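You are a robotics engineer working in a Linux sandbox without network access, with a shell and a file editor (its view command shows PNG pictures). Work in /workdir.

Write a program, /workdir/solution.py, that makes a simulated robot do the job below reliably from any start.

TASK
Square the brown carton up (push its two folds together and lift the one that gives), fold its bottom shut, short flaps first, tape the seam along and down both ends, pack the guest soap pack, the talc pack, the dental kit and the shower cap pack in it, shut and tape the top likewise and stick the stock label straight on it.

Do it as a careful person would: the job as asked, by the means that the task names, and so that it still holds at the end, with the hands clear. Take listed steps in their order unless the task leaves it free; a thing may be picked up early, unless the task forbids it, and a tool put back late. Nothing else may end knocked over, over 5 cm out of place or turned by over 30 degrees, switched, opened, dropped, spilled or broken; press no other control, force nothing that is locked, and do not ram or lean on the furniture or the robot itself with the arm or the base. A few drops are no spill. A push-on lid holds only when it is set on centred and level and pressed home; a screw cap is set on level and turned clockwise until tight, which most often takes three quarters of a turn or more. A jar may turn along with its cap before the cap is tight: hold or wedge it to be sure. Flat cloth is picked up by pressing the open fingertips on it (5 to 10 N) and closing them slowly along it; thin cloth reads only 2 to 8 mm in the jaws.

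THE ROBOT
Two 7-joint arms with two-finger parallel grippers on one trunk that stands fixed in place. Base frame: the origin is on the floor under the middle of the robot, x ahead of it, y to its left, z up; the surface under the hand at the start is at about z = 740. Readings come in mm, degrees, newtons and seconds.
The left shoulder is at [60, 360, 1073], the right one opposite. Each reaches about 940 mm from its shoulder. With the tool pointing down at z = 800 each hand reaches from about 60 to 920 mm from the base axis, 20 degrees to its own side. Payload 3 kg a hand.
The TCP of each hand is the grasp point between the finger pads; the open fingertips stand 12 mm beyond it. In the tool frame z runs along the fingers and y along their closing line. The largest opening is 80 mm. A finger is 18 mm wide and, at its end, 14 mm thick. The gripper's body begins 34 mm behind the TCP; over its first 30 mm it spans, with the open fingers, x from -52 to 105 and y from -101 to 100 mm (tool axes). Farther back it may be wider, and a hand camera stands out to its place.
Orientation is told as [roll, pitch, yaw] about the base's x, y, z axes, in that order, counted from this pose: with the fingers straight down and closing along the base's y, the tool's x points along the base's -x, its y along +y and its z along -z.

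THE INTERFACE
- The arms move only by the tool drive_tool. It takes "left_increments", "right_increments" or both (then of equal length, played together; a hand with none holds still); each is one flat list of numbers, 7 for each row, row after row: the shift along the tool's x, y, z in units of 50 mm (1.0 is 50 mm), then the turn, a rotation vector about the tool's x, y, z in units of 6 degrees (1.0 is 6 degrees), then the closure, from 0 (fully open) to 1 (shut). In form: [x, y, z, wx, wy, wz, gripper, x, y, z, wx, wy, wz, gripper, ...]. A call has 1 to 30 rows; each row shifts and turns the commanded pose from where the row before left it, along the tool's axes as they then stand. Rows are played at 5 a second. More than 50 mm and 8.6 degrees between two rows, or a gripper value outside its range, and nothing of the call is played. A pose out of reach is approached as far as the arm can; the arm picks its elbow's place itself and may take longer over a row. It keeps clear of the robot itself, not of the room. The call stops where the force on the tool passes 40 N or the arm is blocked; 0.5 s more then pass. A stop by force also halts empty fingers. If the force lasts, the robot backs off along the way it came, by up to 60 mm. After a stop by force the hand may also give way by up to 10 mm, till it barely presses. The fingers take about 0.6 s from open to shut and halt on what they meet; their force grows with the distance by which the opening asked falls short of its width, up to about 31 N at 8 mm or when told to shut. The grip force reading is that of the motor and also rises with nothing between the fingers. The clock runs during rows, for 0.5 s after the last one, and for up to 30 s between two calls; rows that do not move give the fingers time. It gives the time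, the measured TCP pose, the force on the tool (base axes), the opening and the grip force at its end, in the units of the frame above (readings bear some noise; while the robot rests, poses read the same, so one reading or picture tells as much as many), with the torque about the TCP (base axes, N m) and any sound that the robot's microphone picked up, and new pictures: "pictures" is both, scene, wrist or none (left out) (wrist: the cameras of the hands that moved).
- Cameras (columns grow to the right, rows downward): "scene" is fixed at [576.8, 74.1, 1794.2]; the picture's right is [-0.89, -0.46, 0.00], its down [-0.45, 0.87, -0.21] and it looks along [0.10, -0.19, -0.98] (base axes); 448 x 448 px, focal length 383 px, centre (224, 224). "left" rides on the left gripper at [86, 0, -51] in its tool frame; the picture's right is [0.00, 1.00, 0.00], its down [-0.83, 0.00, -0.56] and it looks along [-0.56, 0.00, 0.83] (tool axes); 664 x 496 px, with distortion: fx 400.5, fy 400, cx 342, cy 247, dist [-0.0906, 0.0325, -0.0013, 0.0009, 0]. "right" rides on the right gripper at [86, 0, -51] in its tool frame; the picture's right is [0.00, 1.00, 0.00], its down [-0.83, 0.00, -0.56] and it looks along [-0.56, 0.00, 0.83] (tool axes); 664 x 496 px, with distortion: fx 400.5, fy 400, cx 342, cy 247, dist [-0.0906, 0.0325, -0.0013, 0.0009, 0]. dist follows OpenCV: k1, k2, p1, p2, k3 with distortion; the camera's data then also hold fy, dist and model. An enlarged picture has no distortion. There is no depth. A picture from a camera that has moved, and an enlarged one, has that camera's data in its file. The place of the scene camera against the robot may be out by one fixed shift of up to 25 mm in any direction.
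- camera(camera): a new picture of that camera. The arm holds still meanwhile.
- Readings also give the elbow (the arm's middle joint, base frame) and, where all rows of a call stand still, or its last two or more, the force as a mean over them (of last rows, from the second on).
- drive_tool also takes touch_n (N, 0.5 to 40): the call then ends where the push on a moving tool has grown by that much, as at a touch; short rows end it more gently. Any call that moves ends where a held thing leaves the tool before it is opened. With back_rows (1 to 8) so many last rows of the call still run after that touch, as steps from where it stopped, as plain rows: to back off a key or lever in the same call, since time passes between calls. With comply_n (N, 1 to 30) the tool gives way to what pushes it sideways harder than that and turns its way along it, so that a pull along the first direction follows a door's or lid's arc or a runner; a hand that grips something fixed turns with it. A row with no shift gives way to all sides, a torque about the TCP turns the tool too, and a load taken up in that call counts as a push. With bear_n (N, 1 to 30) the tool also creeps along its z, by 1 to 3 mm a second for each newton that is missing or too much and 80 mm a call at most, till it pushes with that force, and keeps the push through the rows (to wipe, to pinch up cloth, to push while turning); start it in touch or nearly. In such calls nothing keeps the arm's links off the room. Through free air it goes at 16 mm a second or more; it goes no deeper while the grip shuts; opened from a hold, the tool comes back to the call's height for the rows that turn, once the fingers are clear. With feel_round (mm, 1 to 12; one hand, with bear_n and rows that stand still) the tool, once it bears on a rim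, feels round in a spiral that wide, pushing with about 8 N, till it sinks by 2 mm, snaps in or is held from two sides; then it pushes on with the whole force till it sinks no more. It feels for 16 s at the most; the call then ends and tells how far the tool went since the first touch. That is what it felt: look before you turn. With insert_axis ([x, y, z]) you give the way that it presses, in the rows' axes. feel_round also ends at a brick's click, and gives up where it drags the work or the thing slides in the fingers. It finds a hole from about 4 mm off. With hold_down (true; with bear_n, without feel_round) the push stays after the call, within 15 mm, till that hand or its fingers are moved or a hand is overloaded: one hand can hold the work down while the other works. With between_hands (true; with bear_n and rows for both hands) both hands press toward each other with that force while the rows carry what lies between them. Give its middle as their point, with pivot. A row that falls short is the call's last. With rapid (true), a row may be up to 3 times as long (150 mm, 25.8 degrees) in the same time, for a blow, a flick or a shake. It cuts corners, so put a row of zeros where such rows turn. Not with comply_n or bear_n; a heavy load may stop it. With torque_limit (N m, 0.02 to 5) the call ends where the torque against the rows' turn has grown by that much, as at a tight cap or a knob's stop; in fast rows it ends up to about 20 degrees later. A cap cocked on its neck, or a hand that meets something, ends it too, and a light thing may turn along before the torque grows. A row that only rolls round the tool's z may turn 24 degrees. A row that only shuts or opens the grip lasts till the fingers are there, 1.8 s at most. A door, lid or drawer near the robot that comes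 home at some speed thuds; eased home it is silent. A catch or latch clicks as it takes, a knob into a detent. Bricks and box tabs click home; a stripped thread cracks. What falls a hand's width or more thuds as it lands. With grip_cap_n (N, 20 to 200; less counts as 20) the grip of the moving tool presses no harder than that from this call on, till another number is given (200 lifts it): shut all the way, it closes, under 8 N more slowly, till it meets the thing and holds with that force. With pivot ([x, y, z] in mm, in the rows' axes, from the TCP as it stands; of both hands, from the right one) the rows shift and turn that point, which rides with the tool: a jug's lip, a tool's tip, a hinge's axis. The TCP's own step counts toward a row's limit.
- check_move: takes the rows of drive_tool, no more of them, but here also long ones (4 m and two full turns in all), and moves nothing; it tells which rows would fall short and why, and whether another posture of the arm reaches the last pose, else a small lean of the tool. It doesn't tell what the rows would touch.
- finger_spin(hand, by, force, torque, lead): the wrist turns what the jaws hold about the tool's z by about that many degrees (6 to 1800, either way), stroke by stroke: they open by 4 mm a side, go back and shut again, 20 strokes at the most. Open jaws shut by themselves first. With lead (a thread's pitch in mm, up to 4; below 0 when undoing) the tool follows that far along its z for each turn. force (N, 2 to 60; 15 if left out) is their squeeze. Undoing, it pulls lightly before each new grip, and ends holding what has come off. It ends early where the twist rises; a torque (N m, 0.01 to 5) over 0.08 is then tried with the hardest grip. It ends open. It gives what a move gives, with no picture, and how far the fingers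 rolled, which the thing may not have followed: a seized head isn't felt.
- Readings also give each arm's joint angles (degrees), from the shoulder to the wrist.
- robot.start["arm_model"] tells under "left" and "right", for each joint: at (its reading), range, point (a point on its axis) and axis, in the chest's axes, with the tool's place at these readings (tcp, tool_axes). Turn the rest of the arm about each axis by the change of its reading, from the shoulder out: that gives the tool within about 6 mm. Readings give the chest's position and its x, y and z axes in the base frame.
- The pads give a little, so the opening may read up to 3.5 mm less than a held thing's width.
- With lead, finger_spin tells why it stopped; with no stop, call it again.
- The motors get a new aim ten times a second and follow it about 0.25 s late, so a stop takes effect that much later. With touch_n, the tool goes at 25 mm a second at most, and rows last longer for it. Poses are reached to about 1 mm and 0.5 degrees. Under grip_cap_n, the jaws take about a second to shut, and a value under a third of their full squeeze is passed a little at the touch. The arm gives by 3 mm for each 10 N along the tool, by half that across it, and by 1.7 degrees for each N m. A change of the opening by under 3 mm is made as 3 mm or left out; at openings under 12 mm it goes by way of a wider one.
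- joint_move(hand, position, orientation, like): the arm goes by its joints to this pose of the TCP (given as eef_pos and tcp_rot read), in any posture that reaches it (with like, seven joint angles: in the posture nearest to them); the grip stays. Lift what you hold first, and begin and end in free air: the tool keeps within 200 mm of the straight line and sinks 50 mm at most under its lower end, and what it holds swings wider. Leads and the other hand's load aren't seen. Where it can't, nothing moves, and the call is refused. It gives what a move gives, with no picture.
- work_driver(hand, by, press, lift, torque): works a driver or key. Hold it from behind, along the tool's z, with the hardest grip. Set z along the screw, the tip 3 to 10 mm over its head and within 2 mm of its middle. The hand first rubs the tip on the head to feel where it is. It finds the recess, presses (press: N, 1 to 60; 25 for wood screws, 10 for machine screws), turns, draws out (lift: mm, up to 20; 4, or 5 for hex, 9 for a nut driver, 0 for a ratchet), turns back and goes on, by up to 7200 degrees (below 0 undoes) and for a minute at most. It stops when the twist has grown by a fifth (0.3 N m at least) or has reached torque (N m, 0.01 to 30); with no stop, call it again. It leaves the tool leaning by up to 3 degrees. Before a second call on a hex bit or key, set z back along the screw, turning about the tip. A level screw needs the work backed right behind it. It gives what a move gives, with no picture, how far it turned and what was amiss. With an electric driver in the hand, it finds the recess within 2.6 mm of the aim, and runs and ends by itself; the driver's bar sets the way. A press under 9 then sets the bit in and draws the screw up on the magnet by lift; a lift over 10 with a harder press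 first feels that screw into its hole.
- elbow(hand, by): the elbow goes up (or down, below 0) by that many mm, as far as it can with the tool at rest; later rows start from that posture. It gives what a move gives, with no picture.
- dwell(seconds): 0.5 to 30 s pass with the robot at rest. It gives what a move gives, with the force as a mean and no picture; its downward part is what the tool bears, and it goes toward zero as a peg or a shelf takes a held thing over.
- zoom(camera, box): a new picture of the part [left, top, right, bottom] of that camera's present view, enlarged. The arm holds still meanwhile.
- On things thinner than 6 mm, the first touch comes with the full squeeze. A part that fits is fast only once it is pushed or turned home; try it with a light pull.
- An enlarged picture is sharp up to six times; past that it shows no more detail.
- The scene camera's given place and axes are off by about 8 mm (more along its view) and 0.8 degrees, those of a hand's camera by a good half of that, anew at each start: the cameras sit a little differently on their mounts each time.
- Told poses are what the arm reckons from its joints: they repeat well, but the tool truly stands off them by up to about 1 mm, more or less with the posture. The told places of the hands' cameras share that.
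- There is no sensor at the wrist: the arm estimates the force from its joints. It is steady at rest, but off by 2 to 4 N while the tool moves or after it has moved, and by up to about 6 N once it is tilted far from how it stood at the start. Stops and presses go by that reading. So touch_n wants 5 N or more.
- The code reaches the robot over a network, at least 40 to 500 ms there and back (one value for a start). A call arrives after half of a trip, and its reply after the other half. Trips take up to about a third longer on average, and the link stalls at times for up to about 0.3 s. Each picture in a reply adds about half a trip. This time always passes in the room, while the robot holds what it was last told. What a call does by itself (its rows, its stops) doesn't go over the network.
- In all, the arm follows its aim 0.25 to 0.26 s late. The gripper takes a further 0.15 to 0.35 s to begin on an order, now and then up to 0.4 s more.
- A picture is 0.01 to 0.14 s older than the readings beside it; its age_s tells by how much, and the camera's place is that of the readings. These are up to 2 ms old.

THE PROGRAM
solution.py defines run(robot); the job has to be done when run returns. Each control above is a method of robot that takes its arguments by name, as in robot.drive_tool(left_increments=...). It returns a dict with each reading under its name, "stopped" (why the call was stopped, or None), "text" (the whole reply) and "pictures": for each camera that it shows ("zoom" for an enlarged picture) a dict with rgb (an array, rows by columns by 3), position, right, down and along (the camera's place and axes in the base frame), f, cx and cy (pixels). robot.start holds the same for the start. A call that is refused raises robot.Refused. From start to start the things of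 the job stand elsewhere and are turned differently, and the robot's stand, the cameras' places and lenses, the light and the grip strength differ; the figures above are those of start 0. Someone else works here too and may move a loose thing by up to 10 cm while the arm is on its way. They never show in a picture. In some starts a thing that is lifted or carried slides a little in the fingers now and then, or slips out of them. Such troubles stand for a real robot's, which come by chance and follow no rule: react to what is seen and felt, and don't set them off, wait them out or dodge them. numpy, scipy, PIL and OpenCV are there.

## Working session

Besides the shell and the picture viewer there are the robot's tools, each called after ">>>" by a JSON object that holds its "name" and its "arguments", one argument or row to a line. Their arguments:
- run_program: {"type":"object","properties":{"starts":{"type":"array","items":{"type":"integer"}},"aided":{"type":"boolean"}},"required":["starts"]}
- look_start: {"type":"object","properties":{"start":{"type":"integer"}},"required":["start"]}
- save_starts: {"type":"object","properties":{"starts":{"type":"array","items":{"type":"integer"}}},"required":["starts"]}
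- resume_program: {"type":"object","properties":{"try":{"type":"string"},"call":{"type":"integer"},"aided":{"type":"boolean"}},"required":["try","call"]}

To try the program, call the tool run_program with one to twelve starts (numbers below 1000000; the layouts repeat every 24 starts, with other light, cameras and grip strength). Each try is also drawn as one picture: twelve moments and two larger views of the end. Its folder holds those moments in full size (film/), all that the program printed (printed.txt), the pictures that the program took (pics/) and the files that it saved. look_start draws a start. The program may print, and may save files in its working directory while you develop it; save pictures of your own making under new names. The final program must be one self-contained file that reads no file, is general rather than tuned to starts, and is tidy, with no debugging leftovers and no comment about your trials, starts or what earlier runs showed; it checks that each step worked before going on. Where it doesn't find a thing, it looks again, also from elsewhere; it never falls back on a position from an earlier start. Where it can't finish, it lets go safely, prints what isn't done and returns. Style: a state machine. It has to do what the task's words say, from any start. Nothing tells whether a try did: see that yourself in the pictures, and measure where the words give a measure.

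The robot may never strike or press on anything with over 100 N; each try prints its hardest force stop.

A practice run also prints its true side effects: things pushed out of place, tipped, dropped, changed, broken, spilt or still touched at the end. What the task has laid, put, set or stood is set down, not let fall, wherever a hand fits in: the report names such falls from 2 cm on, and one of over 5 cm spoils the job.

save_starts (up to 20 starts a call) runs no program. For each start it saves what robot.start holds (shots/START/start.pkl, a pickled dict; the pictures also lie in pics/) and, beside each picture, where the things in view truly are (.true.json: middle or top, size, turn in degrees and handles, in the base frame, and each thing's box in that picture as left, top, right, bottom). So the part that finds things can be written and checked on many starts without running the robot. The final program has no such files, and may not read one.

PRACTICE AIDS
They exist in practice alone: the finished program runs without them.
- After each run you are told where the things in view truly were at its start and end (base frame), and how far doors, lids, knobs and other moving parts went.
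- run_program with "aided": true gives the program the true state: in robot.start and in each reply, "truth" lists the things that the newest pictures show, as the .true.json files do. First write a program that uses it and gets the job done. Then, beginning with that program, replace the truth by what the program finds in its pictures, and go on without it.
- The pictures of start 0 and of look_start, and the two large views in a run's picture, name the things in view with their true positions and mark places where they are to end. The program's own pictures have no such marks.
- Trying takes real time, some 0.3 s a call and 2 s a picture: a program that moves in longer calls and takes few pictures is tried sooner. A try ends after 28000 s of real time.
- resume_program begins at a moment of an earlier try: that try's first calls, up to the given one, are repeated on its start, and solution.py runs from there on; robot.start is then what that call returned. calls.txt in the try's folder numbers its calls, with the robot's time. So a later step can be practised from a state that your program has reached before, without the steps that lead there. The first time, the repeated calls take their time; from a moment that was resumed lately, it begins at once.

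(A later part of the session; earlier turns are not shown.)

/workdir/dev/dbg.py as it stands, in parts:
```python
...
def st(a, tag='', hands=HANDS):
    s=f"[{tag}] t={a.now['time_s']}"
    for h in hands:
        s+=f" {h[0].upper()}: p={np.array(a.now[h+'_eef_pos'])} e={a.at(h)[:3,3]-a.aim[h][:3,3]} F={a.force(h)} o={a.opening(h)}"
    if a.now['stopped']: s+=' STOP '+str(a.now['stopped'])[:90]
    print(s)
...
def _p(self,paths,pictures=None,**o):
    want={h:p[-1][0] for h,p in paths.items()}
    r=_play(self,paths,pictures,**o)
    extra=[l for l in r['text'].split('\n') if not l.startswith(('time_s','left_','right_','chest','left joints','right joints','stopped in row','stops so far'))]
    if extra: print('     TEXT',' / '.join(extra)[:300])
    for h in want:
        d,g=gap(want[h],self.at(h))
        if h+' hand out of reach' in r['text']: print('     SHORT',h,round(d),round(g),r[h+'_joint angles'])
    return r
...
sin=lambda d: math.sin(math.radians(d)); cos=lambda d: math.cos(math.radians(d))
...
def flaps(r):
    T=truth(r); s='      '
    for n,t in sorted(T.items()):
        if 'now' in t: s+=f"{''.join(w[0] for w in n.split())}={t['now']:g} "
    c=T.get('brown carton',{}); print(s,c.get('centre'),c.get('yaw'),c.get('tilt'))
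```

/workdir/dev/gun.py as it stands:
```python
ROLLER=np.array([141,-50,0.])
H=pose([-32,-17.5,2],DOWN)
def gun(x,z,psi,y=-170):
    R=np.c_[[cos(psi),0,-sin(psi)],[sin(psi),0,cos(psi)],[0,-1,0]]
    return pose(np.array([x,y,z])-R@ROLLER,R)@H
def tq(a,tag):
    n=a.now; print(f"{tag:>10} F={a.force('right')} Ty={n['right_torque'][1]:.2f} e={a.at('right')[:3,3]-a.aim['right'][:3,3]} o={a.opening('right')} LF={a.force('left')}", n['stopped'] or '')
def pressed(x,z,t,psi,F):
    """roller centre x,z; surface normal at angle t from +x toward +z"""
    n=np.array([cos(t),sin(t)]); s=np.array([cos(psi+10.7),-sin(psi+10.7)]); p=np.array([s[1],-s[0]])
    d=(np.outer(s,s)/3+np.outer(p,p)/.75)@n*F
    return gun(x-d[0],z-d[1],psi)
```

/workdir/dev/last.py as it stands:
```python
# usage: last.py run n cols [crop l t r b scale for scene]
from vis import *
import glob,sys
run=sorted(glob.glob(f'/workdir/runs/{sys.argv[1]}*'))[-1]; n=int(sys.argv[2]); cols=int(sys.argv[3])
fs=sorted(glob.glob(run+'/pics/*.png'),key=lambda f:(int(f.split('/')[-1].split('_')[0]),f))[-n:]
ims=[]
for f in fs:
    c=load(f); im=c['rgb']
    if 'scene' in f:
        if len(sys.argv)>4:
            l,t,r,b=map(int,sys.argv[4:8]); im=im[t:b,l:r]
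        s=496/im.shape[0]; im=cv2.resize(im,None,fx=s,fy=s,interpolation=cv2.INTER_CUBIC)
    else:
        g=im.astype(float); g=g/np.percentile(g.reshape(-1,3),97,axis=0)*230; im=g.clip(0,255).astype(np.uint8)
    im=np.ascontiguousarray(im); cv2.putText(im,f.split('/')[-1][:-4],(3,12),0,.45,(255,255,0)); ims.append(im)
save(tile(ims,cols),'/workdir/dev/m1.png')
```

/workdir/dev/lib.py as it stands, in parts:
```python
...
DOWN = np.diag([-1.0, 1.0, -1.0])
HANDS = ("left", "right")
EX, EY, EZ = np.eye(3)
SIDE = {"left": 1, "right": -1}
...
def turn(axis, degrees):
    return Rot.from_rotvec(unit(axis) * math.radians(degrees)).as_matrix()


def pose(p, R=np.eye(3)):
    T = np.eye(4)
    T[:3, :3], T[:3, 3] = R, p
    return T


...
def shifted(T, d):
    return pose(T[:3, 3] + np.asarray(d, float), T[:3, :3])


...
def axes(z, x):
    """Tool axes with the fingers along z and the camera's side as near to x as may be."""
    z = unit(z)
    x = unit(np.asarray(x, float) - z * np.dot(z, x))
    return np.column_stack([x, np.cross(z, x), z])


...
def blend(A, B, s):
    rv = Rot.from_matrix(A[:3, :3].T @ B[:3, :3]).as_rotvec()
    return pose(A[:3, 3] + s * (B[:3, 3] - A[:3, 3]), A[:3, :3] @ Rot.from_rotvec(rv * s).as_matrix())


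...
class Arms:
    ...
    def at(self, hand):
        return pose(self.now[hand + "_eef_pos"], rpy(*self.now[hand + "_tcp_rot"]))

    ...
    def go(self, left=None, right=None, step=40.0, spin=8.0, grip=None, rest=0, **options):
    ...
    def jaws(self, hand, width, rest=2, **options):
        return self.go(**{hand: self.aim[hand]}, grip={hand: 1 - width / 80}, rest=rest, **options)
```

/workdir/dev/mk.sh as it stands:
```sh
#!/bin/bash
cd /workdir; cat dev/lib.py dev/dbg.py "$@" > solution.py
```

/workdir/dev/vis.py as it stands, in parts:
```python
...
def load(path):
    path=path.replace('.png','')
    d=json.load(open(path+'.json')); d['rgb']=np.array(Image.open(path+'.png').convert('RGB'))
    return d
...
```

```bash
cd /workdir; sed -i "s/'stops so far'))/'stops so far','hardest press'))/" dev/dbg.py; python3 dev/last.py 032_start6 2 2
```

```text
(no output)
```

View /workdir/dev/m1.png

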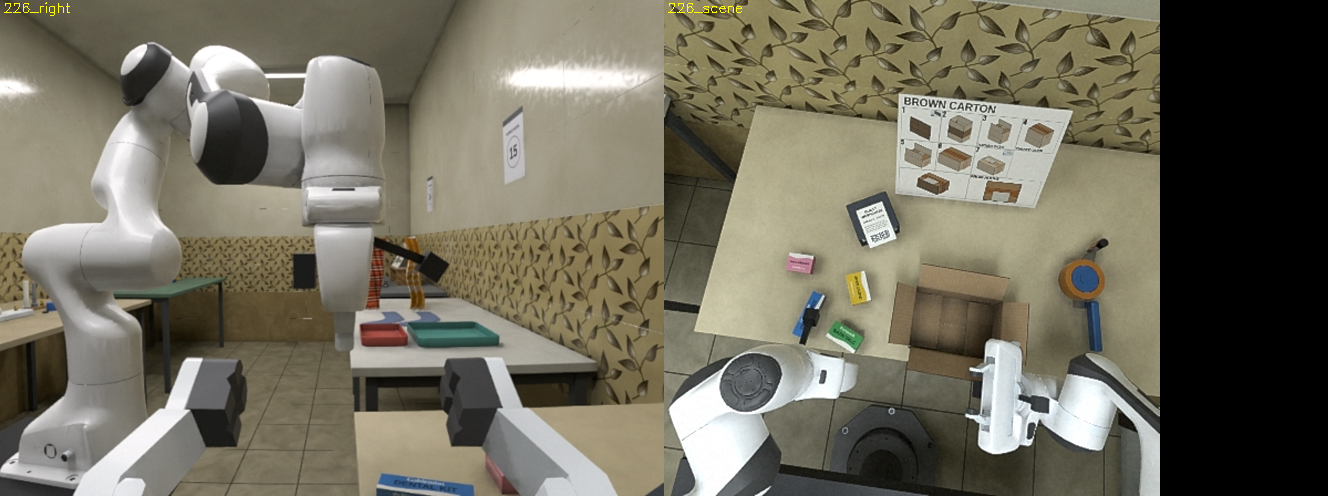

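```bash
cd /workdir; cat > dev/e24.py <<'E'
SZ={'guest soap pack':(84,54,32),'talc pack':(88,48,34),'dental kit':(125,36,28),'shower cap pack':(70,50,28)}
def packs(r): print('     ',[(t['name'][:6],t['centre'],t['yaw'],t['tilt']) for t in r['truth'] if t['name'] in SZ])
def run(robot):
    a=Arms(robot)
    a.go(right=pose([500,-550,1050],DOWN))
    where={'guest soap pack':(646,119,22),'talc pack':(512,132,-113),'dental kit':(556,240,-16),'shower cap pack':(693,293,89)}
    K=pose([581,-151,740],turn(EZ,-2))
    P=22
    lean=axes([sin(P),0,-cos(P)],EX)
    for name,s,roll,z in (('talc pack',45,25,55),('guest soap pack',-5,0,44),('shower cap pack',0,0,68),('dental kit',0,0,96)):
        x,y,yaw=where[name]; yaw=(yaw+90+30)%180-90-30
        L,W,Ht=SZ[name]
        G=pose([x,y,740+Ht-1],turn(EZ,yaw)@lean)
        a.go(left=shifted(G,[0,0,130]),grip={'left':1-min(80,W+24)/80})
        a.go(left=G,step=25); a.jaws('left',0); st(a,name,['left'])
        D=K@pose([8,s,z],turn(EX,roll)@lean)
        a.go(left=[shifted(G,[0,0,220]),K@pose([8,s/2,225],turn(EX,roll)@lean),K@pose([8,s,z+50],turn(EX,roll)@lean)]); st(a,'over',['left'])
        a.go(left=D,step=8,rest=2); st(a,'down',['left'])
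        a.jaws('left',W+8); st(a,'open',['left'])
        a.go(left=[shifted(D,[0,0,50]),shifted(D,[0,0,180])],step=20)
        a.go(left=shifted(a.aim['left'],[-30,250,30]),pictures='scene'); flaps(a.now); packs(a.now)
E
dev/mk.sh dev/gun.py dev/e24.py
```

```text
(no output)
```

>>> {"name": "resume_program", "arguments": {
  "try": "032_start6",
  "call": 171,
  "aided": true
}}

```text
start 6: the program ran to its end; ended at 513 s after 37 calls; force stops 0; side effects: none; picture: runs/033_start6/film.png
truly, at the start (base frame, mm): brown carton middle [594.0, -94.0, 742.0], turned -78.0 degrees; guest soap pack middle [638.0, 109.0, 756.0], turned 29.0 degrees; brown carton inside top [551.0, -104.0, 818.0], turned -78.0 degrees; talc pack middle [518.0, 127.0, 757.0], turned -121.0 degrees; dental kit middle [556.0, 240.0, 754.0], turned -16.0 degrees; shower cap pack middle [693.0, 293.0, 754.0], turned 89.0 degrees; stock label middle [818.0, 93.0, 815.0], turned -61.0 degrees; brown carton back bottom flap middle [538.0, -259.0, 751.0], turned to 0.0 degrees (shut 90.0, open 0.0); brown carton back wall middle [625.0, -241.0, 751.0], turned to 178.0 degrees (shut 90.0, open 0.0); brown carton front bottom flap middle [508.0, -113.0, 742.0], turned to 0.0 degrees (shut 90.0, open 0.0); brown carton left bottom flap middle [504.0, -78.0, 748.0], turned to 0.0 degrees (shut 90.0, open 0.0); brown carton left wall middle [587.0, -60.0, 748.0], turned to 2.0 degrees (shut 90.0, open 0.0); brown carton back top flap middle [712.0, -223.0, 751.0], turned to 0.0 degrees (shut 90.0, open 0.0); brown carton front top flap middle [681.0, -76.0, 742.0], turned to 0.0 degrees (shut 90.0, open 0.0); brown carton left top flap middle [670.0, -43.0,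 748.0], turned to 0.0 degrees (shut 90.0, open 0.0); blue tape gun middle [701.0, -497.0, 769.0], turned 4.0 degrees
truly, at the end (base frame, mm): brown carton middle [505.0, -150.0, 792.0], turned 88.0 degrees; guest soap pack middle [588.0, -158.0, 760.0], turned -2.0 degrees; talc pack middle [589.0, -88.0, 766.0], turned -2.0 degrees; dental kit middle [556.0, 240.0, 754.0], turned -16.0 degrees; shower cap pack middle [585.0, -153.0, 790.0], turned 178.0 degrees; stock label middle [818.0, 93.0, 815.0], turned -61.0 degrees; brown carton right top flap middle [586.0, -15.0, 869.0], turned to -37.4 degrees (shut 90.0, open 0.0); brown carton front top flap middle [482.0, -149.0, 874.0], turned to -36.9 degrees (shut 90.0, open 0.0); brown carton back top flap middle [682.0, -152.0, 873.0], turned to -37.3 degrees (shut 90.0, open 0.0); brown carton left top flap middle [578.0, -286.0, 869.0], turned to -37.8 degrees (shut 90.0, open 0.0); brown carton right bottom flap middle [585.0, -77.0, 747.0], turned to 92.2 degrees (shut 90.0, open 0.0); brown carton back wall middle [659.0, -151.0, 792.0], turned to 91.6 degrees (shut 90.0, open 0.0); blue tape gun middle [713.0, -503.0, 769.0], turned 5.0 degrees; label feeder middle [840.0, 106.0, 777.0], turned -61.0 degrees; brown carton left wall middle [578.0, -262.0, 792.0], turned to 88.4 degrees (shut 90.0, open 0.0); brown carton front bottom flap middle [543.0, -151.0, 742.0], turned to 90.5 degrees (shut 90.0, open 0.0)
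truly, parts that move: brown carton back bottom flap turns from 90 (shut) to 0 (open) degrees: 0 at the start, 0 to 90.3 on the way, 90.2 at the end; brown carton back wall turns from 90 (shut) to 0 (open) degrees: 178 at the start, 91.6 to 178 on the way, 91.6 at the end; brown carton front bottom flap turns from 90 (shut) to 0 (open) degrees: 0 at the start, 0 to 90.6 on the way, 90.5 at the end; brown carton left bottom flap turns from 90 (shut) to 0 (open) degrees: 0 at the start, 0 to 98.6 on the way, 97.2 at the end; brown carton left wall turns from 90 (shut) to 0 (open) degrees: 2 at the start, 2 to 88.4 on the way, 88.4 at the end; brown carton back top flap turns from 90 (shut) to 0 (open) degrees: 0 at the start, -75.3 to 0.5 on the way, -37.3 at the end; brown carton front top flap turns from 90 (shut) to 0 (open) degrees: 0 at the start, -74.5 to 0.7 on the way, -36.9 at the end; brown carton left top flap turns from 90 (shut) to 0 (open) degrees: 0 at the start, -75.8 to 0.2 on the way, -37.8 at the end
0.6  0.8] o=56.0
      btf=-37.3 bw=91.6 fbf=90.6 ftf=-36.7 ltf=-37.8 rbf=92.3 rtf=-37.4  [504.0, -150.0, 792.0] 88.0 90
      [('guest ', [646.0, 119.0, 756.0], 22.0, 0), ('talc p', [588.0, -88.0, 766.0], -2.0, 2), ('dental', [556.0, 240.0, 754.0], -16.0, 0), ('shower', [693.0, 293.0, 754.0], 89.0, 0)]
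[guest soap pack] t=449.9 L: p=[645.2 118.  770.2] e=[-0.8 -1.  -0.8] F=[-1.1  0.6  1. ] o=53.8
[over] t=454.0 L: p=[ 586.9 -156.8  833.3] e=[-1.9 -0.5 -0.7] F=[-1.4  0.   1. ] o=53.8
[down] t=456.5 L: p=[ 586.9 -157.2  783.2] e=[-1.9 -0.9 -0.8] F=[0.7 0.5 1.2] o=53.8
[open] t=458.2 L: p=[ 586.9 -157.2  783.4] e=[-1.9 -0.9 -0.6] F=[0.8 0.5 2.1] o=61.8
      bbf=90.2 btf=-37.3 bw=91.6 fbf=90.6 ftf=-36.9 ltf=-37.8 rbf=92.4 rtf=-37.4  [505.0, -150.0, 792.0] 88.0 90
      [('guest ', [588.0, -158.0, 760.0], -2.0, 1), ('talc p', [589.0, -88.0, 766.0], -2.0, 2), ('dental', [556.0, 240.0, 754.0], -16.0, 0), ('shower', [693.0, 293.0, 754.0], 89.0, 0)]
[shower cap pack] t=475.5 L: p=[692.5 291.5 766.2] e=[-0.5 -1.5 -0.8] F=[-0.1 -1.1 -0.7] o=48.5
[over] t=485.8 L: p=[ 586.8 -152.4  856.5] e=[-2.2 -1.1 -1.5] F=[ 0.2 -0.9 -0.4] o=48.0
[down] t=488.3 L: p=[ 586.5 -152.5  808.6] e=[-2.5 -1.2  0.6] F=[-1.1 -0.5  5.5] o=48.0
[open] t=490.0 L: p=[ 586.4 -152.7  806.6] e=[-2.6 -1.4 -1.4] F=[-0.9 -0.9  2.8] o=58.0
      bbf=90.2 btf=-37.3 bw=91.6 fbf=90.5 ftf=-36.9 ltf=-37.8 rbf=92.2 rtf=-37.4  [505.0, -150.0, 792.0] 88.0 90
      [('guest ', [588.0, -158.0, 760.0], -2.0, 1), ('talc p', [589.0, -88.0, 766.0], -2.0, 2), ('dental', [556.0, 240.0, 754.0], -16.0, 0), ('shower', [585.0, -153.0, 790.0], 178.0, 1)]
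     TEXT left hand out of reach, approached as far as the arm can: row 1 (row 1: joint 3, 7 at its end (1 is at the shoulder); short by 9.0 mm and 0.0 degrees)
     SHORT left 117 1 [-143.7, -10.8, 163.5, 146.8, 33.4, 1.4, -208.6]
[dental kit] t=500.1 L: p=[555.8 238.1 883.7] e=[-0.1  0.4 -0.2] F=[-1.1  0.2  2.4] o=0.0
[over] t=503.8 L: p=[ 587.4 -150.9  888. ] e=[-1.6  0.4  2. ] F=[-0.5 -0.8  1.4] o=0.0
[down] t=506.3 L: p=[ 587.5 -151.   836.8] e=[-1.5  0.3  0.8] F=[-1.2 -0.8  2. ] o=0.0
[open] t=508.0 L: p=[ 587.5 -151.   836.9] e=[-1.5  0.3  0.9] F=[-1.2 -0.7  2. ] o=44.5
      btf=-37.3 bw=91.6 fbf=90.5 ftf=-36.9 ltf=-37.8 lw=88.4 rbf=92.2 rtf=-37.4  [505.0, -150.0, 792.0] 88.0 90
      [('guest ', [588.0, -158.0, 760.0], -2.0, 1), ('talc p', [589.0, -88.0, 766.0], -2.0, 2), ('dental', [556.0, 240.0, 754.0], -16.0, 0), ('shower', [585.0, -153.0, 790.0], 178.0, 1)]
```

```bash
cd /workdir; tail -14 runs/033_start6/calls.txt; head -8 runs/033_start6/printed.txt | cut -c1-200; cat dev/e12.py; python3 - <<'E'
import pickle
d=pickle.load(open('/workdir/shots/0/start.pkl','rb'))
for h in ('left','right'): print(h,d['arm_model'][h])
E
```

```text
195 482.2 s drive_tool
196 485.8 s drive_tool
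197 488.3 s drive_tool
198 490.0 s drive_tool
199 492.7 s drive_tool
200 495.0 s drive_tool
201 497.1 s drive_tool
202 498.0 s drive_tool
203 500.1 s drive_tool
204 503.8 s drive_tool
205 506.3 s drive_tool
206 508.0 s drive_tool
207 510.7 s drive_tool
208 512.9 s drive_tool
[talc pack] t=425.2 L: p=[510.8 131.9 772.6] e=[-1.2 -0.1 -0.4] F=[-0.9 -1.5  0.2] o=47.0
[over] t=435.3 L: p=[ 589.1 -106.8  844.7] e=[-1.5 -0.5 -0.3] F=[-1.2  1.3  0.4] o=47.0
[down] t=437.8 L: p=[ 589.  -106.3  795.1] e=[-1.6  0.   0.1] F=[-1.8 -0.7  0.5] o=47.0
[open] t=439.3 L: p=[ 589.  -106.4  795.2] e=[-1.6 -0.1  0.2] F=[-1.8 -0.6  0.8] o=56.0
      btf=-37.3 bw=91.6 fbf=90.6 ftf=-36.7 ltf=-37.8 rbf=92.3 rtf=-37.4  [504.0, -150.0, 792.0] 88.0 90
      [('guest ', [646.0, 119.0, 756.0], 22.0, 0), ('talc p', [588.0, -88.0, 766.0], -2.0, 2), ('dental', [556.0, 240.0, 754.0], -16.0, 0), ('shower', [693.0, 293.0, 754.0], 89.0, 0)]
[guest soap pack] t=449.9 L: p=[645.2 118.  770.2] e=[-0.8 -1.  -0.8] F=[-1.1  0.6  1. ] o=53.8
[over] t=454.0 L: p=[ 586.9 -156.8  833.3] e=[-1.9 -0.5 -0.7] F=[-1.4  0.   1. ] o=53.8
def run(robot):
    a=Arms(robot)
    u=turn(EZ,-89)@EX; O=np.array([580,-170,913.])
    def hand(h,ang,rho,off=12):
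        n=u if h=='left' else -u
        R=axes(n*sin(25)-EZ*cos(25),-np.cross(EZ,u))
        tip=np.array([0,47*np.sign(R[:,1]@n),8])
        p=O-110*n+rho*(n*sin(ang)+EZ*cos(ang))+off*(-n*cos(ang)+EZ*sin(ang))
        return pose(p-R@tip,R)
    rho=lambda t: np.interp(t,[0,60,90,135],[58,48,42,36])
    a.go(**{h:shifted(a.aim[h],[0,SIDE[h]*60,0]) for h in HANDS})
    a.go(**{h:hand(h,0,90,90) for h in HANDS},grip={'left':0,'right':0})
    a.go(**{h:hand(h,0,58,25) for h in HANDS}); st(a,'ready')
    last=0
    for t in (0,20,45,70,90,110,125,135,145):
        a.go(**{h:[hand(h,s,rho(s)) for s in np.linspace(last,t,5)[1:]] for h in HANDS},step=10,rest=3,pictures='scene'); st(a,t); flaps(a.now); last=t
    a.go(**{h:[hand(h,s,rho(s)) for s in (120,100,80,60,40)] for h in HANDS},step=15,rest=3,pictures='scene'); st(a,'back'); flaps(a.now)
    robot.dwell(seconds=10); flaps(robot.camera(camera='scene'))
left {'at': [5.45, 7.24, 5.28, 116.62, -0.79, 56.22, 11.13], 'range': [[-164.0, 164.0], [-99.0, 99.0], [-164.0, 164.0], [6.0, 174.0], [-164.0, 164.0], [-33.0, 179.0], [-209.0, 119.0]], 'point': [[60.0, 360.0, 0.0], [60.0, 360.0, 0.0], [99.7, 356.2, 313.5], [180.1, 340.9, 303.1], [538.3, 271.6, 157.9], [538.3, 271.6, 157.9], [624.6, 254.6, 50.8]], 'axis': [[0.0, 0.0, -1.0], [0.095, 0.9955, 0.0], [-0.1255, 0.012, -0.992], [0.1854, 0.9826, -0.0116], [-0.8151, 0.1604, 0.5567], [0.193, 0.9812, -0.0002], [0.0008, 0.0, 1.0]], 'slides': [False, False, False, False, False, False, False], 'tcp': [624.5, 254.6, -49.2], 'tool_axes': [[-1.0, -0.0001, 0.0008], [-0.0001, 1.0, 0.0], [-0.0008, 0.0, -1.0]]}
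right {'at': [9.07, -5.24, 5.29, 135.15, 0.72, 50.0, 13.86], 'range': [[-164.0, 164.0], [-99.0, 99.0], [-164.0, 164.0], [6.0, 174.0], [-164.0, 164.0], [-33.0, 179.0], [-209.0, 119.0]], 'point': [[60.0, -360.0, 0.0], [60.0, -360.0, 0.0], [31.5, -364.6, 314.7], [111.1, -344.1, 322.2], [448.0, -259.6, 139.0], [448.0, -259.6, 139.0], [533.6, -238.3, 32.1]], 'axis': [[0.0, 0.0, 1.0], [-0.1577, 0.9875, 0.0], [-0.0902, -0.0144, 0.9958], [-0.2477, 0.9688, -0.0084], [0.7442, 0.1847, -0.6419], [-0.2399, 0.9708, 0.0012], [0.0009, 0.0015, -1.0]], 'slides': [False, False, False, False, False, False, False], 'tcp': [533.6, -238.1, -67.9], 'tool_axes': [[-1.0, -0.0003, -0.0009], [-0.0003, 1.0, 0.0015], [0.0009, 0.0015, -1.0]]}
```

```bash
cd /workdir; cat > dev/steps.py <<'E'
SZ={'guest soap pack':(84,54,32),'talc pack':(88,48,34),'dental kit':(125,36,28),'shower cap pack':(70,50,28)}
def packs(r): print('     ',[(t['name'][:6],t['centre'],t['yaw'],t['tilt']) for t in r['truth'] if t['name'] in SZ])
def short(a,O,first,to):
    O=np.array(O,float)
    def hand(h,ang,rho,off=12):
        n=-EY*SIDE[h]
        t=np.interp(ang,[135,165],[25,12])
        R=axes(n*sin(t)-EZ*cos(t),-EX)
        tip=np.array([0,47*np.sign(R[:,1]@n),8])
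        p=O-110*n+rho*(n*sin(ang)+EZ*cos(ang))+off*(-n*cos(ang)+EZ*sin(ang))
        return pose(p-R@tip,R)
    rho=lambda t: np.interp(t,[-40,0,60,90,135],[68,58,48,42,36])
    a.go(**{h:shifted(hand(h,first,68,25),[0,SIDE[h]*10,100]) for h in HANDS},grip={'left':0,'right':0})
    a.go(**{h:hand(h,first,68,25) for h in HANDS},step=25); st(a,'ready')
    last=first
    for t in to:
        a.go(**{h:[hand(h,s,rho(s)) for s in np.linspace(last,t,7)[1:]] for h in HANDS},step=10,rest=3,pictures='scene'); st(a,t); flaps(a.now); last=t
    a.go(**{h:[hand(h,s,rho(s)) for s in np.linspace(last,40,7)[1:]] for h in HANDS},step=15); 
    a.go(**{h:shifted(a.aim[h],[0,SIDE[h]*60,130]) for h in HANDS},pictures='scene'); flaps(a.now)
def long(a,O,first,to):
    O=np.array(O,float)
    def hand(h,ang,rho,off):
        n=-EY*SIDE[h]; t=40
        R=axes(n*sin(t)-EZ*cos(t),-n-EZ*.5)
        p=O-75*n+rho*(n*sin(ang)+EZ*cos(ang))+off*(-n*cos(ang)+EZ*sin(ang))
        return pose(p-R@[0,0,4],R)
    a.go(**{h:[shifted(hand(h,first,68,25),[0,SIDE[h]*25,100]),shifted(hand(h,first,68,25),[0,SIDE[h]*25,0])] for h in HANDS},grip={'left':.2,'right':.2}); st(a,'in')
    last=first
    for t in to:
        a.go(**{h:[hand(h,s,np.interp(s,[-40,0,80],[68,62,45]),14) for s in np.linspace(last,t,7)[1:]] for h in HANDS},step=12,rest=3,pictures='scene'); st(a,t); flaps(a.now); last=t
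    a.go(**{h:[hand(h,s,50,14) for s in (70,50,30,10)] for h in HANDS},step=15,rest=2,pictures='scene'); st(a,'back'); flaps(a.now)
    a.go(**{h:shifted(a.aim[h],[0,SIDE[h]*150,80]) for h in HANDS})
E
cat > dev/e25.py <<'E'
def run(robot):
    a=Arms(robot)
    K=pose([582,-151,740],turn(EZ,-2))
    P=22
    lean=axes([sin(P),0,-cos(P)],EX)
    name,s,roll,z='dental kit',0,0,92
    x,y,yaw=556,240,164
    L,W,Ht=SZ[name]
    G=pose([x,y,740+Ht-1],turn(EZ,yaw)@lean)
    a.go(left=shifted(G,[0,0,130]),grip={'left':1-min(80,W+24)/80})
    a.go(left=G,step=25); a.jaws('left',0); st(a,name,['left']); print(a.now['left_joint angles'])
    D=K@pose([8,s,z],turn(EX,roll)@lean)
    a.go(left=[shifted(G,[0,0,220]),K@pose([8,s/2,225],turn(EX,roll)@lean),K@pose([8,s,z+50],turn(EX,roll)@lean)]); st(a,'over',['left'])
    a.go(left=D,step=8,rest=2); st(a,'down',['left']); print(a.now['left_joint angles'])
    a.jaws('left',W+8); st(a,'open',['left'])
    a.go(left=[shifted(D,[0,0,50]),shifted(D,[0,0,180])],step=20)
    a.go(left=pose([580,100,1020],DOWN),pictures='scene'); flaps(a.now); packs(a.now)
    short(a,[582,-151,839],-40,(0,90,120,130,138))
    C=pose([582,-151,740],turn(EZ,-2)); C2=pose([600,-170,740],turn(EZ,90))
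    d=np.array([-sin(37),0,cos(37)])
    H=pose(np.array([-77,0,102.5])+64*d,axes(-d,EY))
    a.go(left=pose([560,200,1050],DOWN),right=shifted(C@H,70*d+[0,0,30]),grip={'right':.5})
    a.go(right=[shifted(C@H,50*d),C@H],step=20); a.jaws('right',0); st(a,'pinched')
    a.go(right=[blend(C,C2,s)@H for s in np.linspace(0,1,13)[1:]],rest=2); st(a,'turned')
    a.jaws('right',40); a.go(right=a.aim['right']@pose([0,0,-70]),pictures='scene'); flaps(a.now)
    long(a,[600,-170,843],-40,(0,30,60,88))
    R=axes([sin(20),0,-cos(20)],-EX)
    hold=lambda z: pose(np.array([515,-170,z])-R@[0,0,9],R)
    a.go(left=hold(940),grip={'left':.2})
    for z,g in ((888,.25),(868,.4),(858,.5),(852,.5),(848,.5)):
        a.go(left=hold(z),grip={'left':g},step=8,rest=2,pictures='scene'); st(a,z,['left']); flaps(a.now)
E
dev/mk.sh dev/gun.py dev/steps.py dev/e25.py
```

```text
(no output)
```

>>> {"name": "resume_program", "arguments": {
  "try": "033_start6",
  "call": 200,
  "aided": true
}}

```text
start 6: the program ran to its end; ended at 586 s after 38 calls; force stops 6, the hardest at 56 N; side effects: gc carton front top is still touched; picture: runs/034_start6/film.png
truly, at the start (base frame, mm): brown carton middle [594.0, -94.0, 742.0], turned -78.0 degrees; guest soap pack middle [638.0, 109.0, 756.0], turned 29.0 degrees; brown carton inside top [551.0, -104.0, 818.0], turned -78.0 degrees; talc pack middle [518.0, 127.0, 757.0], turned -121.0 degrees; dental kit middle [556.0, 240.0, 754.0], turned -16.0 degrees; shower cap pack middle [693.0, 293.0, 754.0], turned 89.0 degrees; stock label middle [818.0, 93.0, 815.0], turned -61.0 degrees; brown carton back bottom flap middle [538.0, -259.0, 751.0], turned to 0.0 degrees (shut 90.0, open 0.0); brown carton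 back wall middle [625.0, -241.0, 751.0], turned to 178.0 degrees (shut 90.0, open 0.0); brown carton front bottom flap middle [508.0, -113.0, 742.0], turned to 0.0 degrees (shut 90.0, open 0.0); brown carton left bottom flap middle [504.0, -78.0, 748.0], turned to 0.0 degrees (shut 90.0, open 0.0); brown carton left wall middle [587.0, -60.0, 748.0], turned to 2.0 degrees (shut 90.0, open 0.0); brown carton back top flap middle [712.0, -223.0, 751.0], turned to 0.0 degrees (shut 90.0, open 0.0); brown carton front top flap middle [681.0, -76.0, 742.0], turned to 0.0 degrees (shut 90.0, open 0.0); brown carton left top flap middle [670.0, -43.0, 748.0], turned to 0.0 degrees (shut 90.0, open 0.0); blue tape gun middle [701.0, -497.0, 769.0], turned 4.0 degrees
truly, at the end (base frame, mm): brown carton middle [560.0, -189.0, 792.0], turned 126.0 degrees; guest soap pack middle [630.0, -144.0, 760.0], turned 36.0 degrees; talc pack middle [588.0, -89.0, 764.0], turned 36.0 degrees; dental kit middle [626.0, -139.0, 818.0], turned -144.0 degrees; shower cap pack middle [623.0, -142.0, 790.0], turned -143.0 degrees; stock label middle [818.0, 93.0, 815.0], turned -61.0 degrees; brown carton front top flap middle [540.0, -204.0, 872.0], turned to -40.5 degrees (shut 90.0, open 0.0); brown carton right top flap middle [576.0, -81.0, 851.0], turned to 72.4 degrees (shut 90.0, open 0.0); brown carton right wall middle [554.0, -52.0, 792.0], turned to 88.4 degrees (shut 90.0, open 0.0); brown carton left top flap middle [664.0, -203.0, 850.0], turned to 72.7 degrees (shut 90.0, open 0.0); brown carton front bottom flap middle [590.0, -167.0, 742.0], turned to 90.3 degrees (shut 90.0, open 0.0); brown carton left wall middle [687.0, -232.0, 792.0], turned to 88.4 degrees (shut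 90.0, open 0.0); brown carton back top flap middle [700.0, -81.0, 873.0], turned to -37.3 degrees (shut 90.0, open 0.0); brown carton back wall middle [681.0, -95.0, 792.0], turned to 91.6 degrees (shut 90.0, open 0.0); brown carton back bottom flap middle [650.0, -118.0, 742.0], turned to 90.0 degrees (shut 90.0, open 0.0); brown carton left bottom flap middle [663.0, -202.0, 750.0], turned to 96.9 degrees (shut 90.0, open 0.0)
truly, parts that move: brown carton back bottom flap turns from 90 (shut) to 0 (open) degrees: 0 at the start, 0 to 90.2 on the way, 90 at the end; brown carton back wall turns from 90 (shut) to 0 (open) degrees: 178 at the start, 91.6 to 178 on the way, 91.6 at the end; brown carton front bottom flap turns from 90 (shut) to 0 (open) degrees: 0 at the start, 0 to 90.6 on the way, 90.3 at the end; brown carton left bottom flap turns from 90 (shut) to 0 (open) degrees: 0 at the start, 0 to 97.4 on the way, 96.9 at the end; brown carton left wall turns from 90 (shut) to 0 (open) degrees: 2 at the start, 2 to 88.4 on the way, 88.4 at the end; brown carton back top flap turns from 90 (shut) to 0 (open) degrees: 0 at the start, -37.4 to 0 on the way, -37.3 at the end; brown carton front top flap turns from 90 (shut) to 0 (open) degrees: 0 at the start, -43.9 to 0 on the way, -40.5 at the end; brown carton left top flap turns from 90 (shut) to 0 (open) degrees: 0 at the start, -37.8 to 128.8 on the way, 72.7 at the end
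 L: p=[587.9  21.5 949.2] e=[0. 0. 0.] F=[-0.3  0.7 -0.1] o=63.8 R: p=[ 535.1 -244.1  919.3] e=[0. 0. 0.] F=[-2.  -2.   3.9] o=64.2
      btf=-37.3 bw=91.6 fbf=90.3 ftf=-42.9 lbf=97 ltf=72.7 lw=88.4 rbf=90 rtf=72.4 rw=88.4  [564.0, -190.0, 792.0] 124.0 90
     TEXT right hand out of reach, approached as far as the arm can: row 1 (row 1: joint 5, 7 at its end (1 is at the shoulder); short by 7.0 mm and 6.0 degrees)
     SHORT right 69 73 [-38.4, 26.4, 43.2, 117.9, -162.6, -27.1, -209.5]
[back] t=572.2 L: p=[589.6   7.9 944. ] e=[0. 0. 0.] F=[-0.9 -0.2  0. ] o=63.8 R: p=[ 535.7 -242.8  919.8] e=[0. 0. 0.] F=[-0.7 -2.4  4. ] o=64.2
      btf=-37.3 bw=91.6 fbf=90.3 ftf=-42.4 lbf=97 ltf=72.7 lw=88.4 rbf=90 rtf=72.4 rw=88.4  [564.0, -189.0, 792.0] 125.0 90
     TEXT right hand out of reach, approached as far as the arm can: row 1 (row 1: joint 5, 7 at its end (1 is at the shoulder); short by 23.0 mm and 1.0 degrees)
     SHORT right 161 0 [-40.2, 26.3, 44.2, 117.5, -163.0, -28.3, -209.8]
[888] t=577.5 L: p=[ 527.5 -123.   940.8] e=[0. 0. 0.] F=[-1.1 -2.1  0.9] o=59.8 STOP stopped in row 7 (left hand): the force on the tool passed its limit at 48 N (the readings
      btf=-37.3 bw=91.6 fbf=90.3 ftf=-36.9 lbf=97 ltf=72.7 lw=88.4 rbf=90 rtf=72.4 rw=88.4  [564.0, -189.0, 792.0] 125.0 90
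[868] t=579.5 L: p=[ 525.9 -134.1  928.4] e=[0. 0. 0.] F=[-0.8 -2.2  0.5] o=47.8 STOP stopped in row 6 (left hand): the force on the tool passed its limit at 47 N (the readings
      btf=-37.3 bw=91.6 fbf=90.3 ftf=-36.9 lbf=97 ltf=72.7 lw=88.4 rbf=90 rtf=72.4 rw=88.4  [564.0, -189.0, 792.0] 125.0 90
[858] t=581.7 L: p=[ 527.1 -140.6  916.7] e=[0. 0. 0.] F=[-0.4  1.6  1.2] o=39.8 STOP stopped in row 6 (left hand): the force on the tool passed its limit at 44 N (the readings
      btf=-37.3 bw=91.6 fbf=90.3 ftf=-36.9 lbf=97 ltf=72.7 lw=88.4 rbf=90 rtf=72.4 rw=88.4  [564.0, -189.0, 792.0] 125.0 90
[852] t=583.8 L: p=[ 524.3 -148.4  903.3] e=[0. 0. 0.] F=[-1.9  1.4  0.7] o=39.8 STOP stopped in row 6 (left hand): the force on the tool passed its limit at 41 N (the readings
      btf=-37.3 bw=91.6 fbf=90.3 ftf=-37 lbf=97 ltf=72.7 lw=88.4 rbf=90 rtf=72.4 rw=88.4  [563.0, -189.0, 792.0] 124.0 90
[848] t=585.7 L: p=[ 523.  -153.5  893.9] e=[0. 0. 0.] F=[-1.8  1.3  0.8] o=39.8 STOP stopped in row 5 (left hand): the force on the tool passed its limit at 40 N (the readings
      bbf=90 btf=-37.3 bw=91.6 fbf=90.3 ftf=-40.6 ltf=72.7 lw=88.4 rbf=90 rtf=72.4 rw=88.4  [560.0, -189.0, 792.0] 126.0 90
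```

```bash
cd /workdir; head -32 runs/034_start6/printed.txt | cut -c1-220; sed -n 200,225p runs/034_start6/calls.txt
```

```text
[dental kit] t=504.0 L: p=[556.  240.5 767.2] e=[0.  0.5 0.2] F=[ 0.8 -1.7  0.5] o=34.8
[-116.9, -52.1, 129.0, 113.5, 43.4, 63.7, -30.7]
[over] t=511.8 L: p=[ 589.2 -151.7  880.7] e=[-0.8 -0.4 -1.3] F=[-2.  0.  0.] o=34.8
[down] t=514.3 L: p=[ 588.5 -151.8  831.7] e=[-1.5 -0.5 -0.3] F=[-1.3  0.2  1.5] o=34.8
[-107.5, -50.2, 149.5, 93.9, 12.2, 26.8, -137.8]
[open] t=515.8 L: p=[ 588.3 -150.8  830.8] e=[-1.7  0.5 -1.2] F=[-0.9 -0.2  1.6] o=43.8
      bbf=90.1 btf=-37.3 bw=91.6 ftf=-37 ltf=-37.8 rbf=91.8 rtf=-37.4 rw=88.4  [505.0, -150.0, 792.0] 88.0 90
      [('guest ', [588.0, -158.0, 760.0], -2.0, 1), ('talc p', [589.0, -88.0, 766.0], -2.0, 2), ('dental', [588.0, -152.0, 818.0], 178.0, 1), ('shower', [584.0, -152.0, 790.0], 178.0, 1)]
[ready] t=527.8 L: p=[581.2  68.8 861.8] e=[-0.8  1.  -0.6] F=[-0.1 -1.3 -0.2] o=79.8 R: p=[ 582.4 -369.3  862.8] e=[0.4 0.5 0.4] F=[-2.  -0.1  2.5] o=80.0
[0] t=530.7 L: p=[581.5  16.4 884.8] e=[-0.5 -0.6  0.4] F=[-0.1  1.9  0.3] o=79.8 R: p=[ 583.2 -319.1  885.6] e=[ 1.2 -0.1  1.2] F=[-1.2 -2.8  2.6] o=80.0
      bbf=90.1 btf=-37.3 bw=91.6 ftf=-37 lbf=97.2 ltf=-0.8 lw=88.4 rbf=91.6 rtf=1.3 rw=88.4  [505.0, -150.0, 792.0] 88.0 90
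[90] t=534.5 L: p=[581.2 -38.7 840.6] e=[-0.8 -1.7  2.2] F=[ 0.6 -1.8  5.9] o=80.0 R: p=[ 583.7 -263.6  840.7] e=[1.7 1.4 2.3] F=[-0.2  1.   7.8] o=80.0
      bbf=90.1 btf=-37.3 bw=91.6 ftf=-36.9 lbf=97.2 ltf=81.4 lw=88.4 rbf=91.2 rtf=82.1 rw=88.4  [505.0, -150.0, 792.0] 88.0 90
[120] t=537.1 L: p=[581.  -35.8 819.3] e=[-1.  -1.9  1.5] F=[ 0.3 -4.3  4.3] o=80.0 R: p=[ 583.2 -266.5  820.3] e=[1.2 1.6 2.5] F=[-1.9  1.5  6.6] o=80.0
      bbf=90.1 bw=91.6 fbf=90.4 ftf=-36.9 lbf=97.2 ltf=111.3 lw=88.4 rbf=91 rtf=111.7 rw=88.4  [505.0, -150.0, 792.0] 88.0 90
[130] t=539.7 L: p=[580.9 -33.5 813.5] e=[-1.1 -2.7  1.5] F=[-0.4 -4.8  4.1] o=80.0 R: p=[ 583.4 -269.2  813.9] e=[1.4 2.  1.9] F=[-1.7  1.   6.7] o=80.0
      bbf=90.1 bw=91.6 fbf=90.4 ftf=-36.9 lbf=97.2 ltf=121.6 lw=88.4 rbf=90.7 rtf=120.5 rw=88.4  [505.0, -150.0, 792.0] 88.0 90
[138] t=542.4 L: p=[581.1 -29.9 810. ] e=[-0.9 -2.1  1.3] F=[ 0.4 -4.6  3. ] o=80.0 R: p=[ 583.4 -272.2  810.4] e=[1.4 2.  1.7] F=[-1.9  1.   4.9] o=80.0
      bbf=90 bw=91.6 fbf=90.4 ftf=-36.9 lbf=97.2 ltf=128.8 lw=88.4 rbf=90.5 rtf=128.2 rw=88.4  [505.0, -150.0, 792.0] 88.0 90
      btf=-37.3 bw=91.6 ftf=-36.9 lbf=97.2 ltf=72.9 lw=88.4 rbf=90.3 rtf=72.6 rw=88.4  [505.0, -150.0, 792.0] 88.0 90
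[pinched] t=558.3 L: p=[ 561.7  199.8 1050.8] e=[ 1.7 -0.2  0.8] F=[-0.2  0.1  0.2] o=79.8 R: p=[ 468. -146.  894.] e=[1.4 1.  0.4] F=[-1.6 -0.4  3.3] o=3.2
     TEXT right hand out of reach, approached as far as the arm can: row 3 (row 3: joint 6, 7 at its end (1 is at the shoulder); short by 18.0 mm and 8.0 degrees)
     SHORT right 164 77 [-81.4, -31.2, 98.4, 160.4, -42.8, -32.5, -208.5]
[turned] t=559.6 L: p=[ 561.8  199.5 1050.8] e=[ 1.8 -0.5  0.8] F=[-0.3 -0.7 -0.1] o=79.8 R: p=[ 474.4 -180.4  894.7] e=[0. 0. 0.] F=[-2.3  1.3  1.7] o=3.2
     TEXT right hand out of reach, approached as far as the arm can: row 2 (row 2: the arm would meet the robot's body; short by 32.0 mm and 0.0 degrees)
     SHORT right 32 0 [-64.8, -29.8, 80.0, 164.0, -51.6, -29.3, -202.9]
      btf=-37.3 bw=91.6 fbf=90.3 ftf=-36.3 lbf=97.1 ltf=72.8 lw=88.4 rbf=90 rtf=72.5 rw=88.4  [511.0, -174.0, 792.0] 103.0 90
     TEXT right hand out of reach, approached as far as the arm can: row 4 (row 4: joint 6, 7 at its end (1 is at the shoulder); short by 11.0 mm and 8.0 degrees)
     SHORT right 189 135 [-80.3, -25.9, 83.5, 153.4, -79.2, -32.8, -208.8]
[in] t=564.0 L: p=[ 568.6  160.  1037.9] e=[0. 0. 0.] F=[-1.1 -1.1 -0.1] o=63.8 R: p=[ 474.1 -205.5  935.7] e=[0. 0. 0.] F=[-2.8 -0.4  2.9] o=64.2
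     TEXT right hand out of reach, approached as far as the arm can: row 11 (row 11: joint 5, 7 at its end (1 is at the shoulder); short by 9.0 mm and 7.0 degrees)
     SHORT right 69 73 [-37.6, 25.6, 42.1, 118.4, -162.7, -27.0, -209.4]
200 494.7 s drive_tool
201 499.9 s drive_tool
202 501.8 s drive_tool
203 504.0 s drive_tool
204 510.7 s drive_tool
205 511.8 s drive_tool
206 514.3 s drive_tool
207 515.8 s drive_tool
208 518.5 s drive_tool
209 523.9 s drive_tool
210 526.1 s drive_tool
211 527.8 s drive_tool
212 530.7 s drive_tool
213 534.5 s drive_tool
214 537.1 s drive_tool
215 539.7 s drive_tool
216 542.4 s drive_tool
217 544.4 s drive_tool
218 545.9 s drive_tool
219 552.8 s drive_tool
220 554.5 s drive_tool
221 556.4 s drive_tool
222 558.3 s drive_tool
223 559.6 s drive_tool
224 561.3 s drive_tool
225 562.4 s drive_tool
```

```bash
cd /workdir; cat >> dev/dbg.py <<'E'
_play2=Arms.play
def _p2(self,paths,pictures=None,**o):
    r=_play2(self,paths,pictures,**o)
    if STRICT and ('out of reach' in r['text'] or (r['stopped'] and 'touch_n' not in o)): print('ABORT',r['stopped']); raise SystemExit
    return r
STRICT=True
Arms.play=_p2
E
cat > dev/e26.py <<'E'
def run(robot):
    a=Arms(robot)
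    print(a.now['left_joint angles'],a.now['right_joint angles'])
    r=robot.joint_move(hand='left',position=[620,200,1020],orientation=[0,0,0],like=[15,10,0,115,0,55,15]); a.now=r; a.aim['left']=a.at('left'); print(r['time_s'],r['left_joint angles'],r['text'][-300:])
    a.go(right=pose([600,-480,1020],DOWN))
    C=pose([582,-151,740],turn(EZ,-2)); C2=pose([600,-170,740],turn(EZ,-90))
    d=np.array([-sin(27),0,cos(27)])
    H=pose(np.array([-77,0,102.5])+64*d,axes(-d,-EY))
    a.go(left=shifted(C@H,70*d+[0,0,30]),grip={'left':.3})
    a.go(left=[shifted(C@H,50*d),C@H],step=20); a.jaws('left',0); st(a,'pinched'); print(a.now['left_joint angles'])
    a.go(left=[blend(C,C2,s)@H for s in np.linspace(0,1,13)[1:]],rest=2,pictures='scene'); st(a,'turned'); flaps(a.now); print(a.now['left_joint angles'])
    a.jaws('left',56); a.go(left=a.aim['left']@pose([0,0,-70]),pictures='scene'); flaps(a.now)
    long(a,[600,-170,843],-40,(0,30,60,88))
    R=axes([sin(20),0,-cos(20)],-EX)
    hold=lambda z: pose(np.array([515,-170,z])-R@[0,0,9],R)
    a.go(left=hold(940),grip={'left':.2})
    for z,g in ((888,.25),(868,.4),(858,.5),(852,.5),(848,.5)):
        a.go(left=hold(z),grip={'left':g},step=8,rest=2,pictures='scene'); st(a,z,['left']); flaps(a.now)
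E
dev/mk.sh dev/gun.py dev/steps.py dev/e26.py
```

```text
(no output)
```

>>> {"name": "resume_program", "arguments": {
  "try": "034_start6",
  "call": 218,
  "aided": true
}}

```text
start 6: the program ran to its end; ended at 567 s after 7 calls; force stops 0; side effects: gc carton front top is still touched; picture: runs/035_start6/film.png
truly, at the start (base frame, mm): brown carton middle [594.0, -94.0, 742.0], turned -78.0 degrees; guest soap pack middle [638.0, 109.0, 756.0], turned 29.0 degrees; brown carton inside top [551.0, -104.0, 818.0], turned -78.0 degrees; talc pack middle [518.0, 127.0, 757.0], turned -121.0 degrees; dental kit middle [556.0, 240.0, 754.0], turned -16.0 degrees; shower cap pack middle [693.0, 293.0, 754.0], turned 89.0 degrees; stock label middle [818.0, 93.0, 815.0], turned -61.0 degrees; brown carton back bottom flap middle [538.0, -259.0, 751.0], turned to 0.0 degrees (shut 90.0, open 0.0); brown carton back wall middle [625.0, -241.0, 751.0], turned to 178.0 degrees (shut 90.0, open 0.0); brown carton front bottom flap middle [508.0, -113.0, 742.0], turned to 0.0 degrees (shut 90.0, open 0.0); brown carton left bottom flap middle [504.0, -78.0, 748.0], turned to 0.0 degrees (shut 90.0, open 0.0); brown carton left wall middle [587.0, -60.0, 748.0], turned to 2.0 degrees (shut 90.0, open 0.0); brown carton back top flap middle [712.0, -223.0, 751.0], turned to 0.0 degrees (shut 90.0, open 0.0); brown carton front top flap middle [681.0, -76.0, 742.0], turned to 0.0 degrees (shut 90.0, open 0.0); brown carton left top flap middle [670.0, -43.0, 748.0], turned to 0.0 degrees (shut 90.0, open 0.0); blue tape gun middle [701.0, -497.0, 769.0], turned 4.0 degrees
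truly, at the end (base frame, mm): brown carton middle [528.0, -111.0, 792.0], turned 50.0 degrees; guest soap pack middle [588.0, -168.0, 760.0], turned -40.0 degrees; talc pack middle [632.0, -115.0, 764.0], turned -40.0 degrees; dental kit middle [592.0, -164.0, 818.0], turned 140.0 degrees; shower cap pack middle [588.0, -162.0, 790.0], turned 140.0 degrees; stock label middle [818.0, 93.0, 815.0], turned -61.0 degrees; brown carton front top flap middle [514.0, -100.0, 877.0], turned to -27.2 degrees (shut 90.0, open 0.0); brown carton left top flap middle [539.0, -216.0, 850.0], turned to 72.8 degrees (shut 90.0, open 0.0); brown carton right top flap middle [637.0, -102.0, 851.0], turned to 72.5 degrees (shut 90.0, open 0.0); brown carton front bottom flap middle [557.0, -136.0, 742.0], turned to 90.3 degrees (shut 90.0, open 0.0); brown carton right wall middle [660.0, -73.0, 792.0], turned to 88.4 degrees (shut 90.0, open 0.0); brown carton left wall middle [516.0, -245.0, 792.0], turned to 88.4 degrees (shut 90.0, open 0.0); brown carton left bottom flap middle [540.0, -215.0, 750.0], turned to 97.1 degrees (shut 90.0, open 0.0); brown carton right bottom flap middle [636.0, -103.0, 746.0], turned to 90.0 degrees (shut 90.0, open 0.0); brown carton back top flap middle [666.0, -222.0, 873.0], turned to -37.3 degrees (shut 90.0, open 0.0); brown carton back wall middle [648.0, -207.0, 792.0], turned to 91.6 degrees (shut 90.0, open 0.0)
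truly, parts that move: brown carton back bottom flap turns from 90 (shut) to 0 (open) degrees: 0 at the start, 0 to 90.2 on the way, 90 at the end; brown carton back wall turns from 90 (shut) to 0 (open) degrees: 178 at the start, 91.6 to 178 on the way, 91.6 at the end; brown carton front bottom flap turns from 90 (shut) to 0 (open) degrees: 0 at the start, 0 to 90.5 on the way, 90.3 at the end; brown carton left bottom flap turns from 90 (shut) to 0 (open) degrees: 0 at the start, 0 to 97.2 on the way, 97.1 at the end; brown carton left wall turns from 90 (shut) to 0 (open) degrees: 2 at the start, 2 to 88.4 on the way, 88.4 at the end; brown carton back top flap turns from 90 (shut) to 0 (open) degrees: 0 at the start, -37.3 to 0 on the way, -37.3 at the end; brown carton front top flap turns from 90 (shut) to 0 (open) degrees: 0 at the start, -37 to 0 on the way, -27.2 at the end; brown carton left top flap turns from 90 (shut) to 0 (open) degrees: 0 at the start, -37.8 to 128.8 on the way, 72.8 at the end
[-94.5, -22.8, 116.6, 116.1, 54.8, 55.7, -8.2] [-51.4, 2.8, 46.6, 127.6, 28.3, 55.9, -22.1]
550.1 [15.7, 8.8, 0.1, 115.1, 0.3, 56.1, 15.8] : 0.0
right_joint angles: [-51.3, 2.9, 46.6, 127.5, 28.2, 56.0, -22.1]
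right_elbow: [152.0, -379.0, 1386.0]
chest position: [-0.0, 0.1, 1072.8]
chest axes: [[1.0, 0.0, 0.0], [0.0, 1.0, -0.0001], [0.0, 0.0001, 1.0]]
hardest press of base, trunk or arm so far: 45 N
stops so far: 9, the hardest at 51 N
[pinched] t=564.1 L: p=[ 475.8 -146.2  897.9] e=[-0.2  1.1 -1.6] F=[ 0.5 -0.3  1.8] o=3.2 R: p=[ 599.7 -479.5 1020.6] e=[-0.3  0.5  0.6] F=[-0.6  1.1  2.8] o=80.0
[31.1, 28.6, 23.3, 111.9, -58.6, 37.1, -175.2]
     TEXT left hand out of reach, approached as far as the arm can: row 6 (row 6: joint 7 at its end (1 is at the shoulder); short by 11.0 mm and 6.0 degrees)
     SHORT left 96 50 [-20.2, 51.9, 68.1, 118.7, -90.0, 39.2, -208.4]
ABORT None
```

```bash
cd /workdir; sed -i 's/axes(-d,-EY))/axes(-d,EY))/' dev/e26.py; dev/mk.sh dev/gun.py dev/steps.py dev/e26.py
```

```text
(no output)
```

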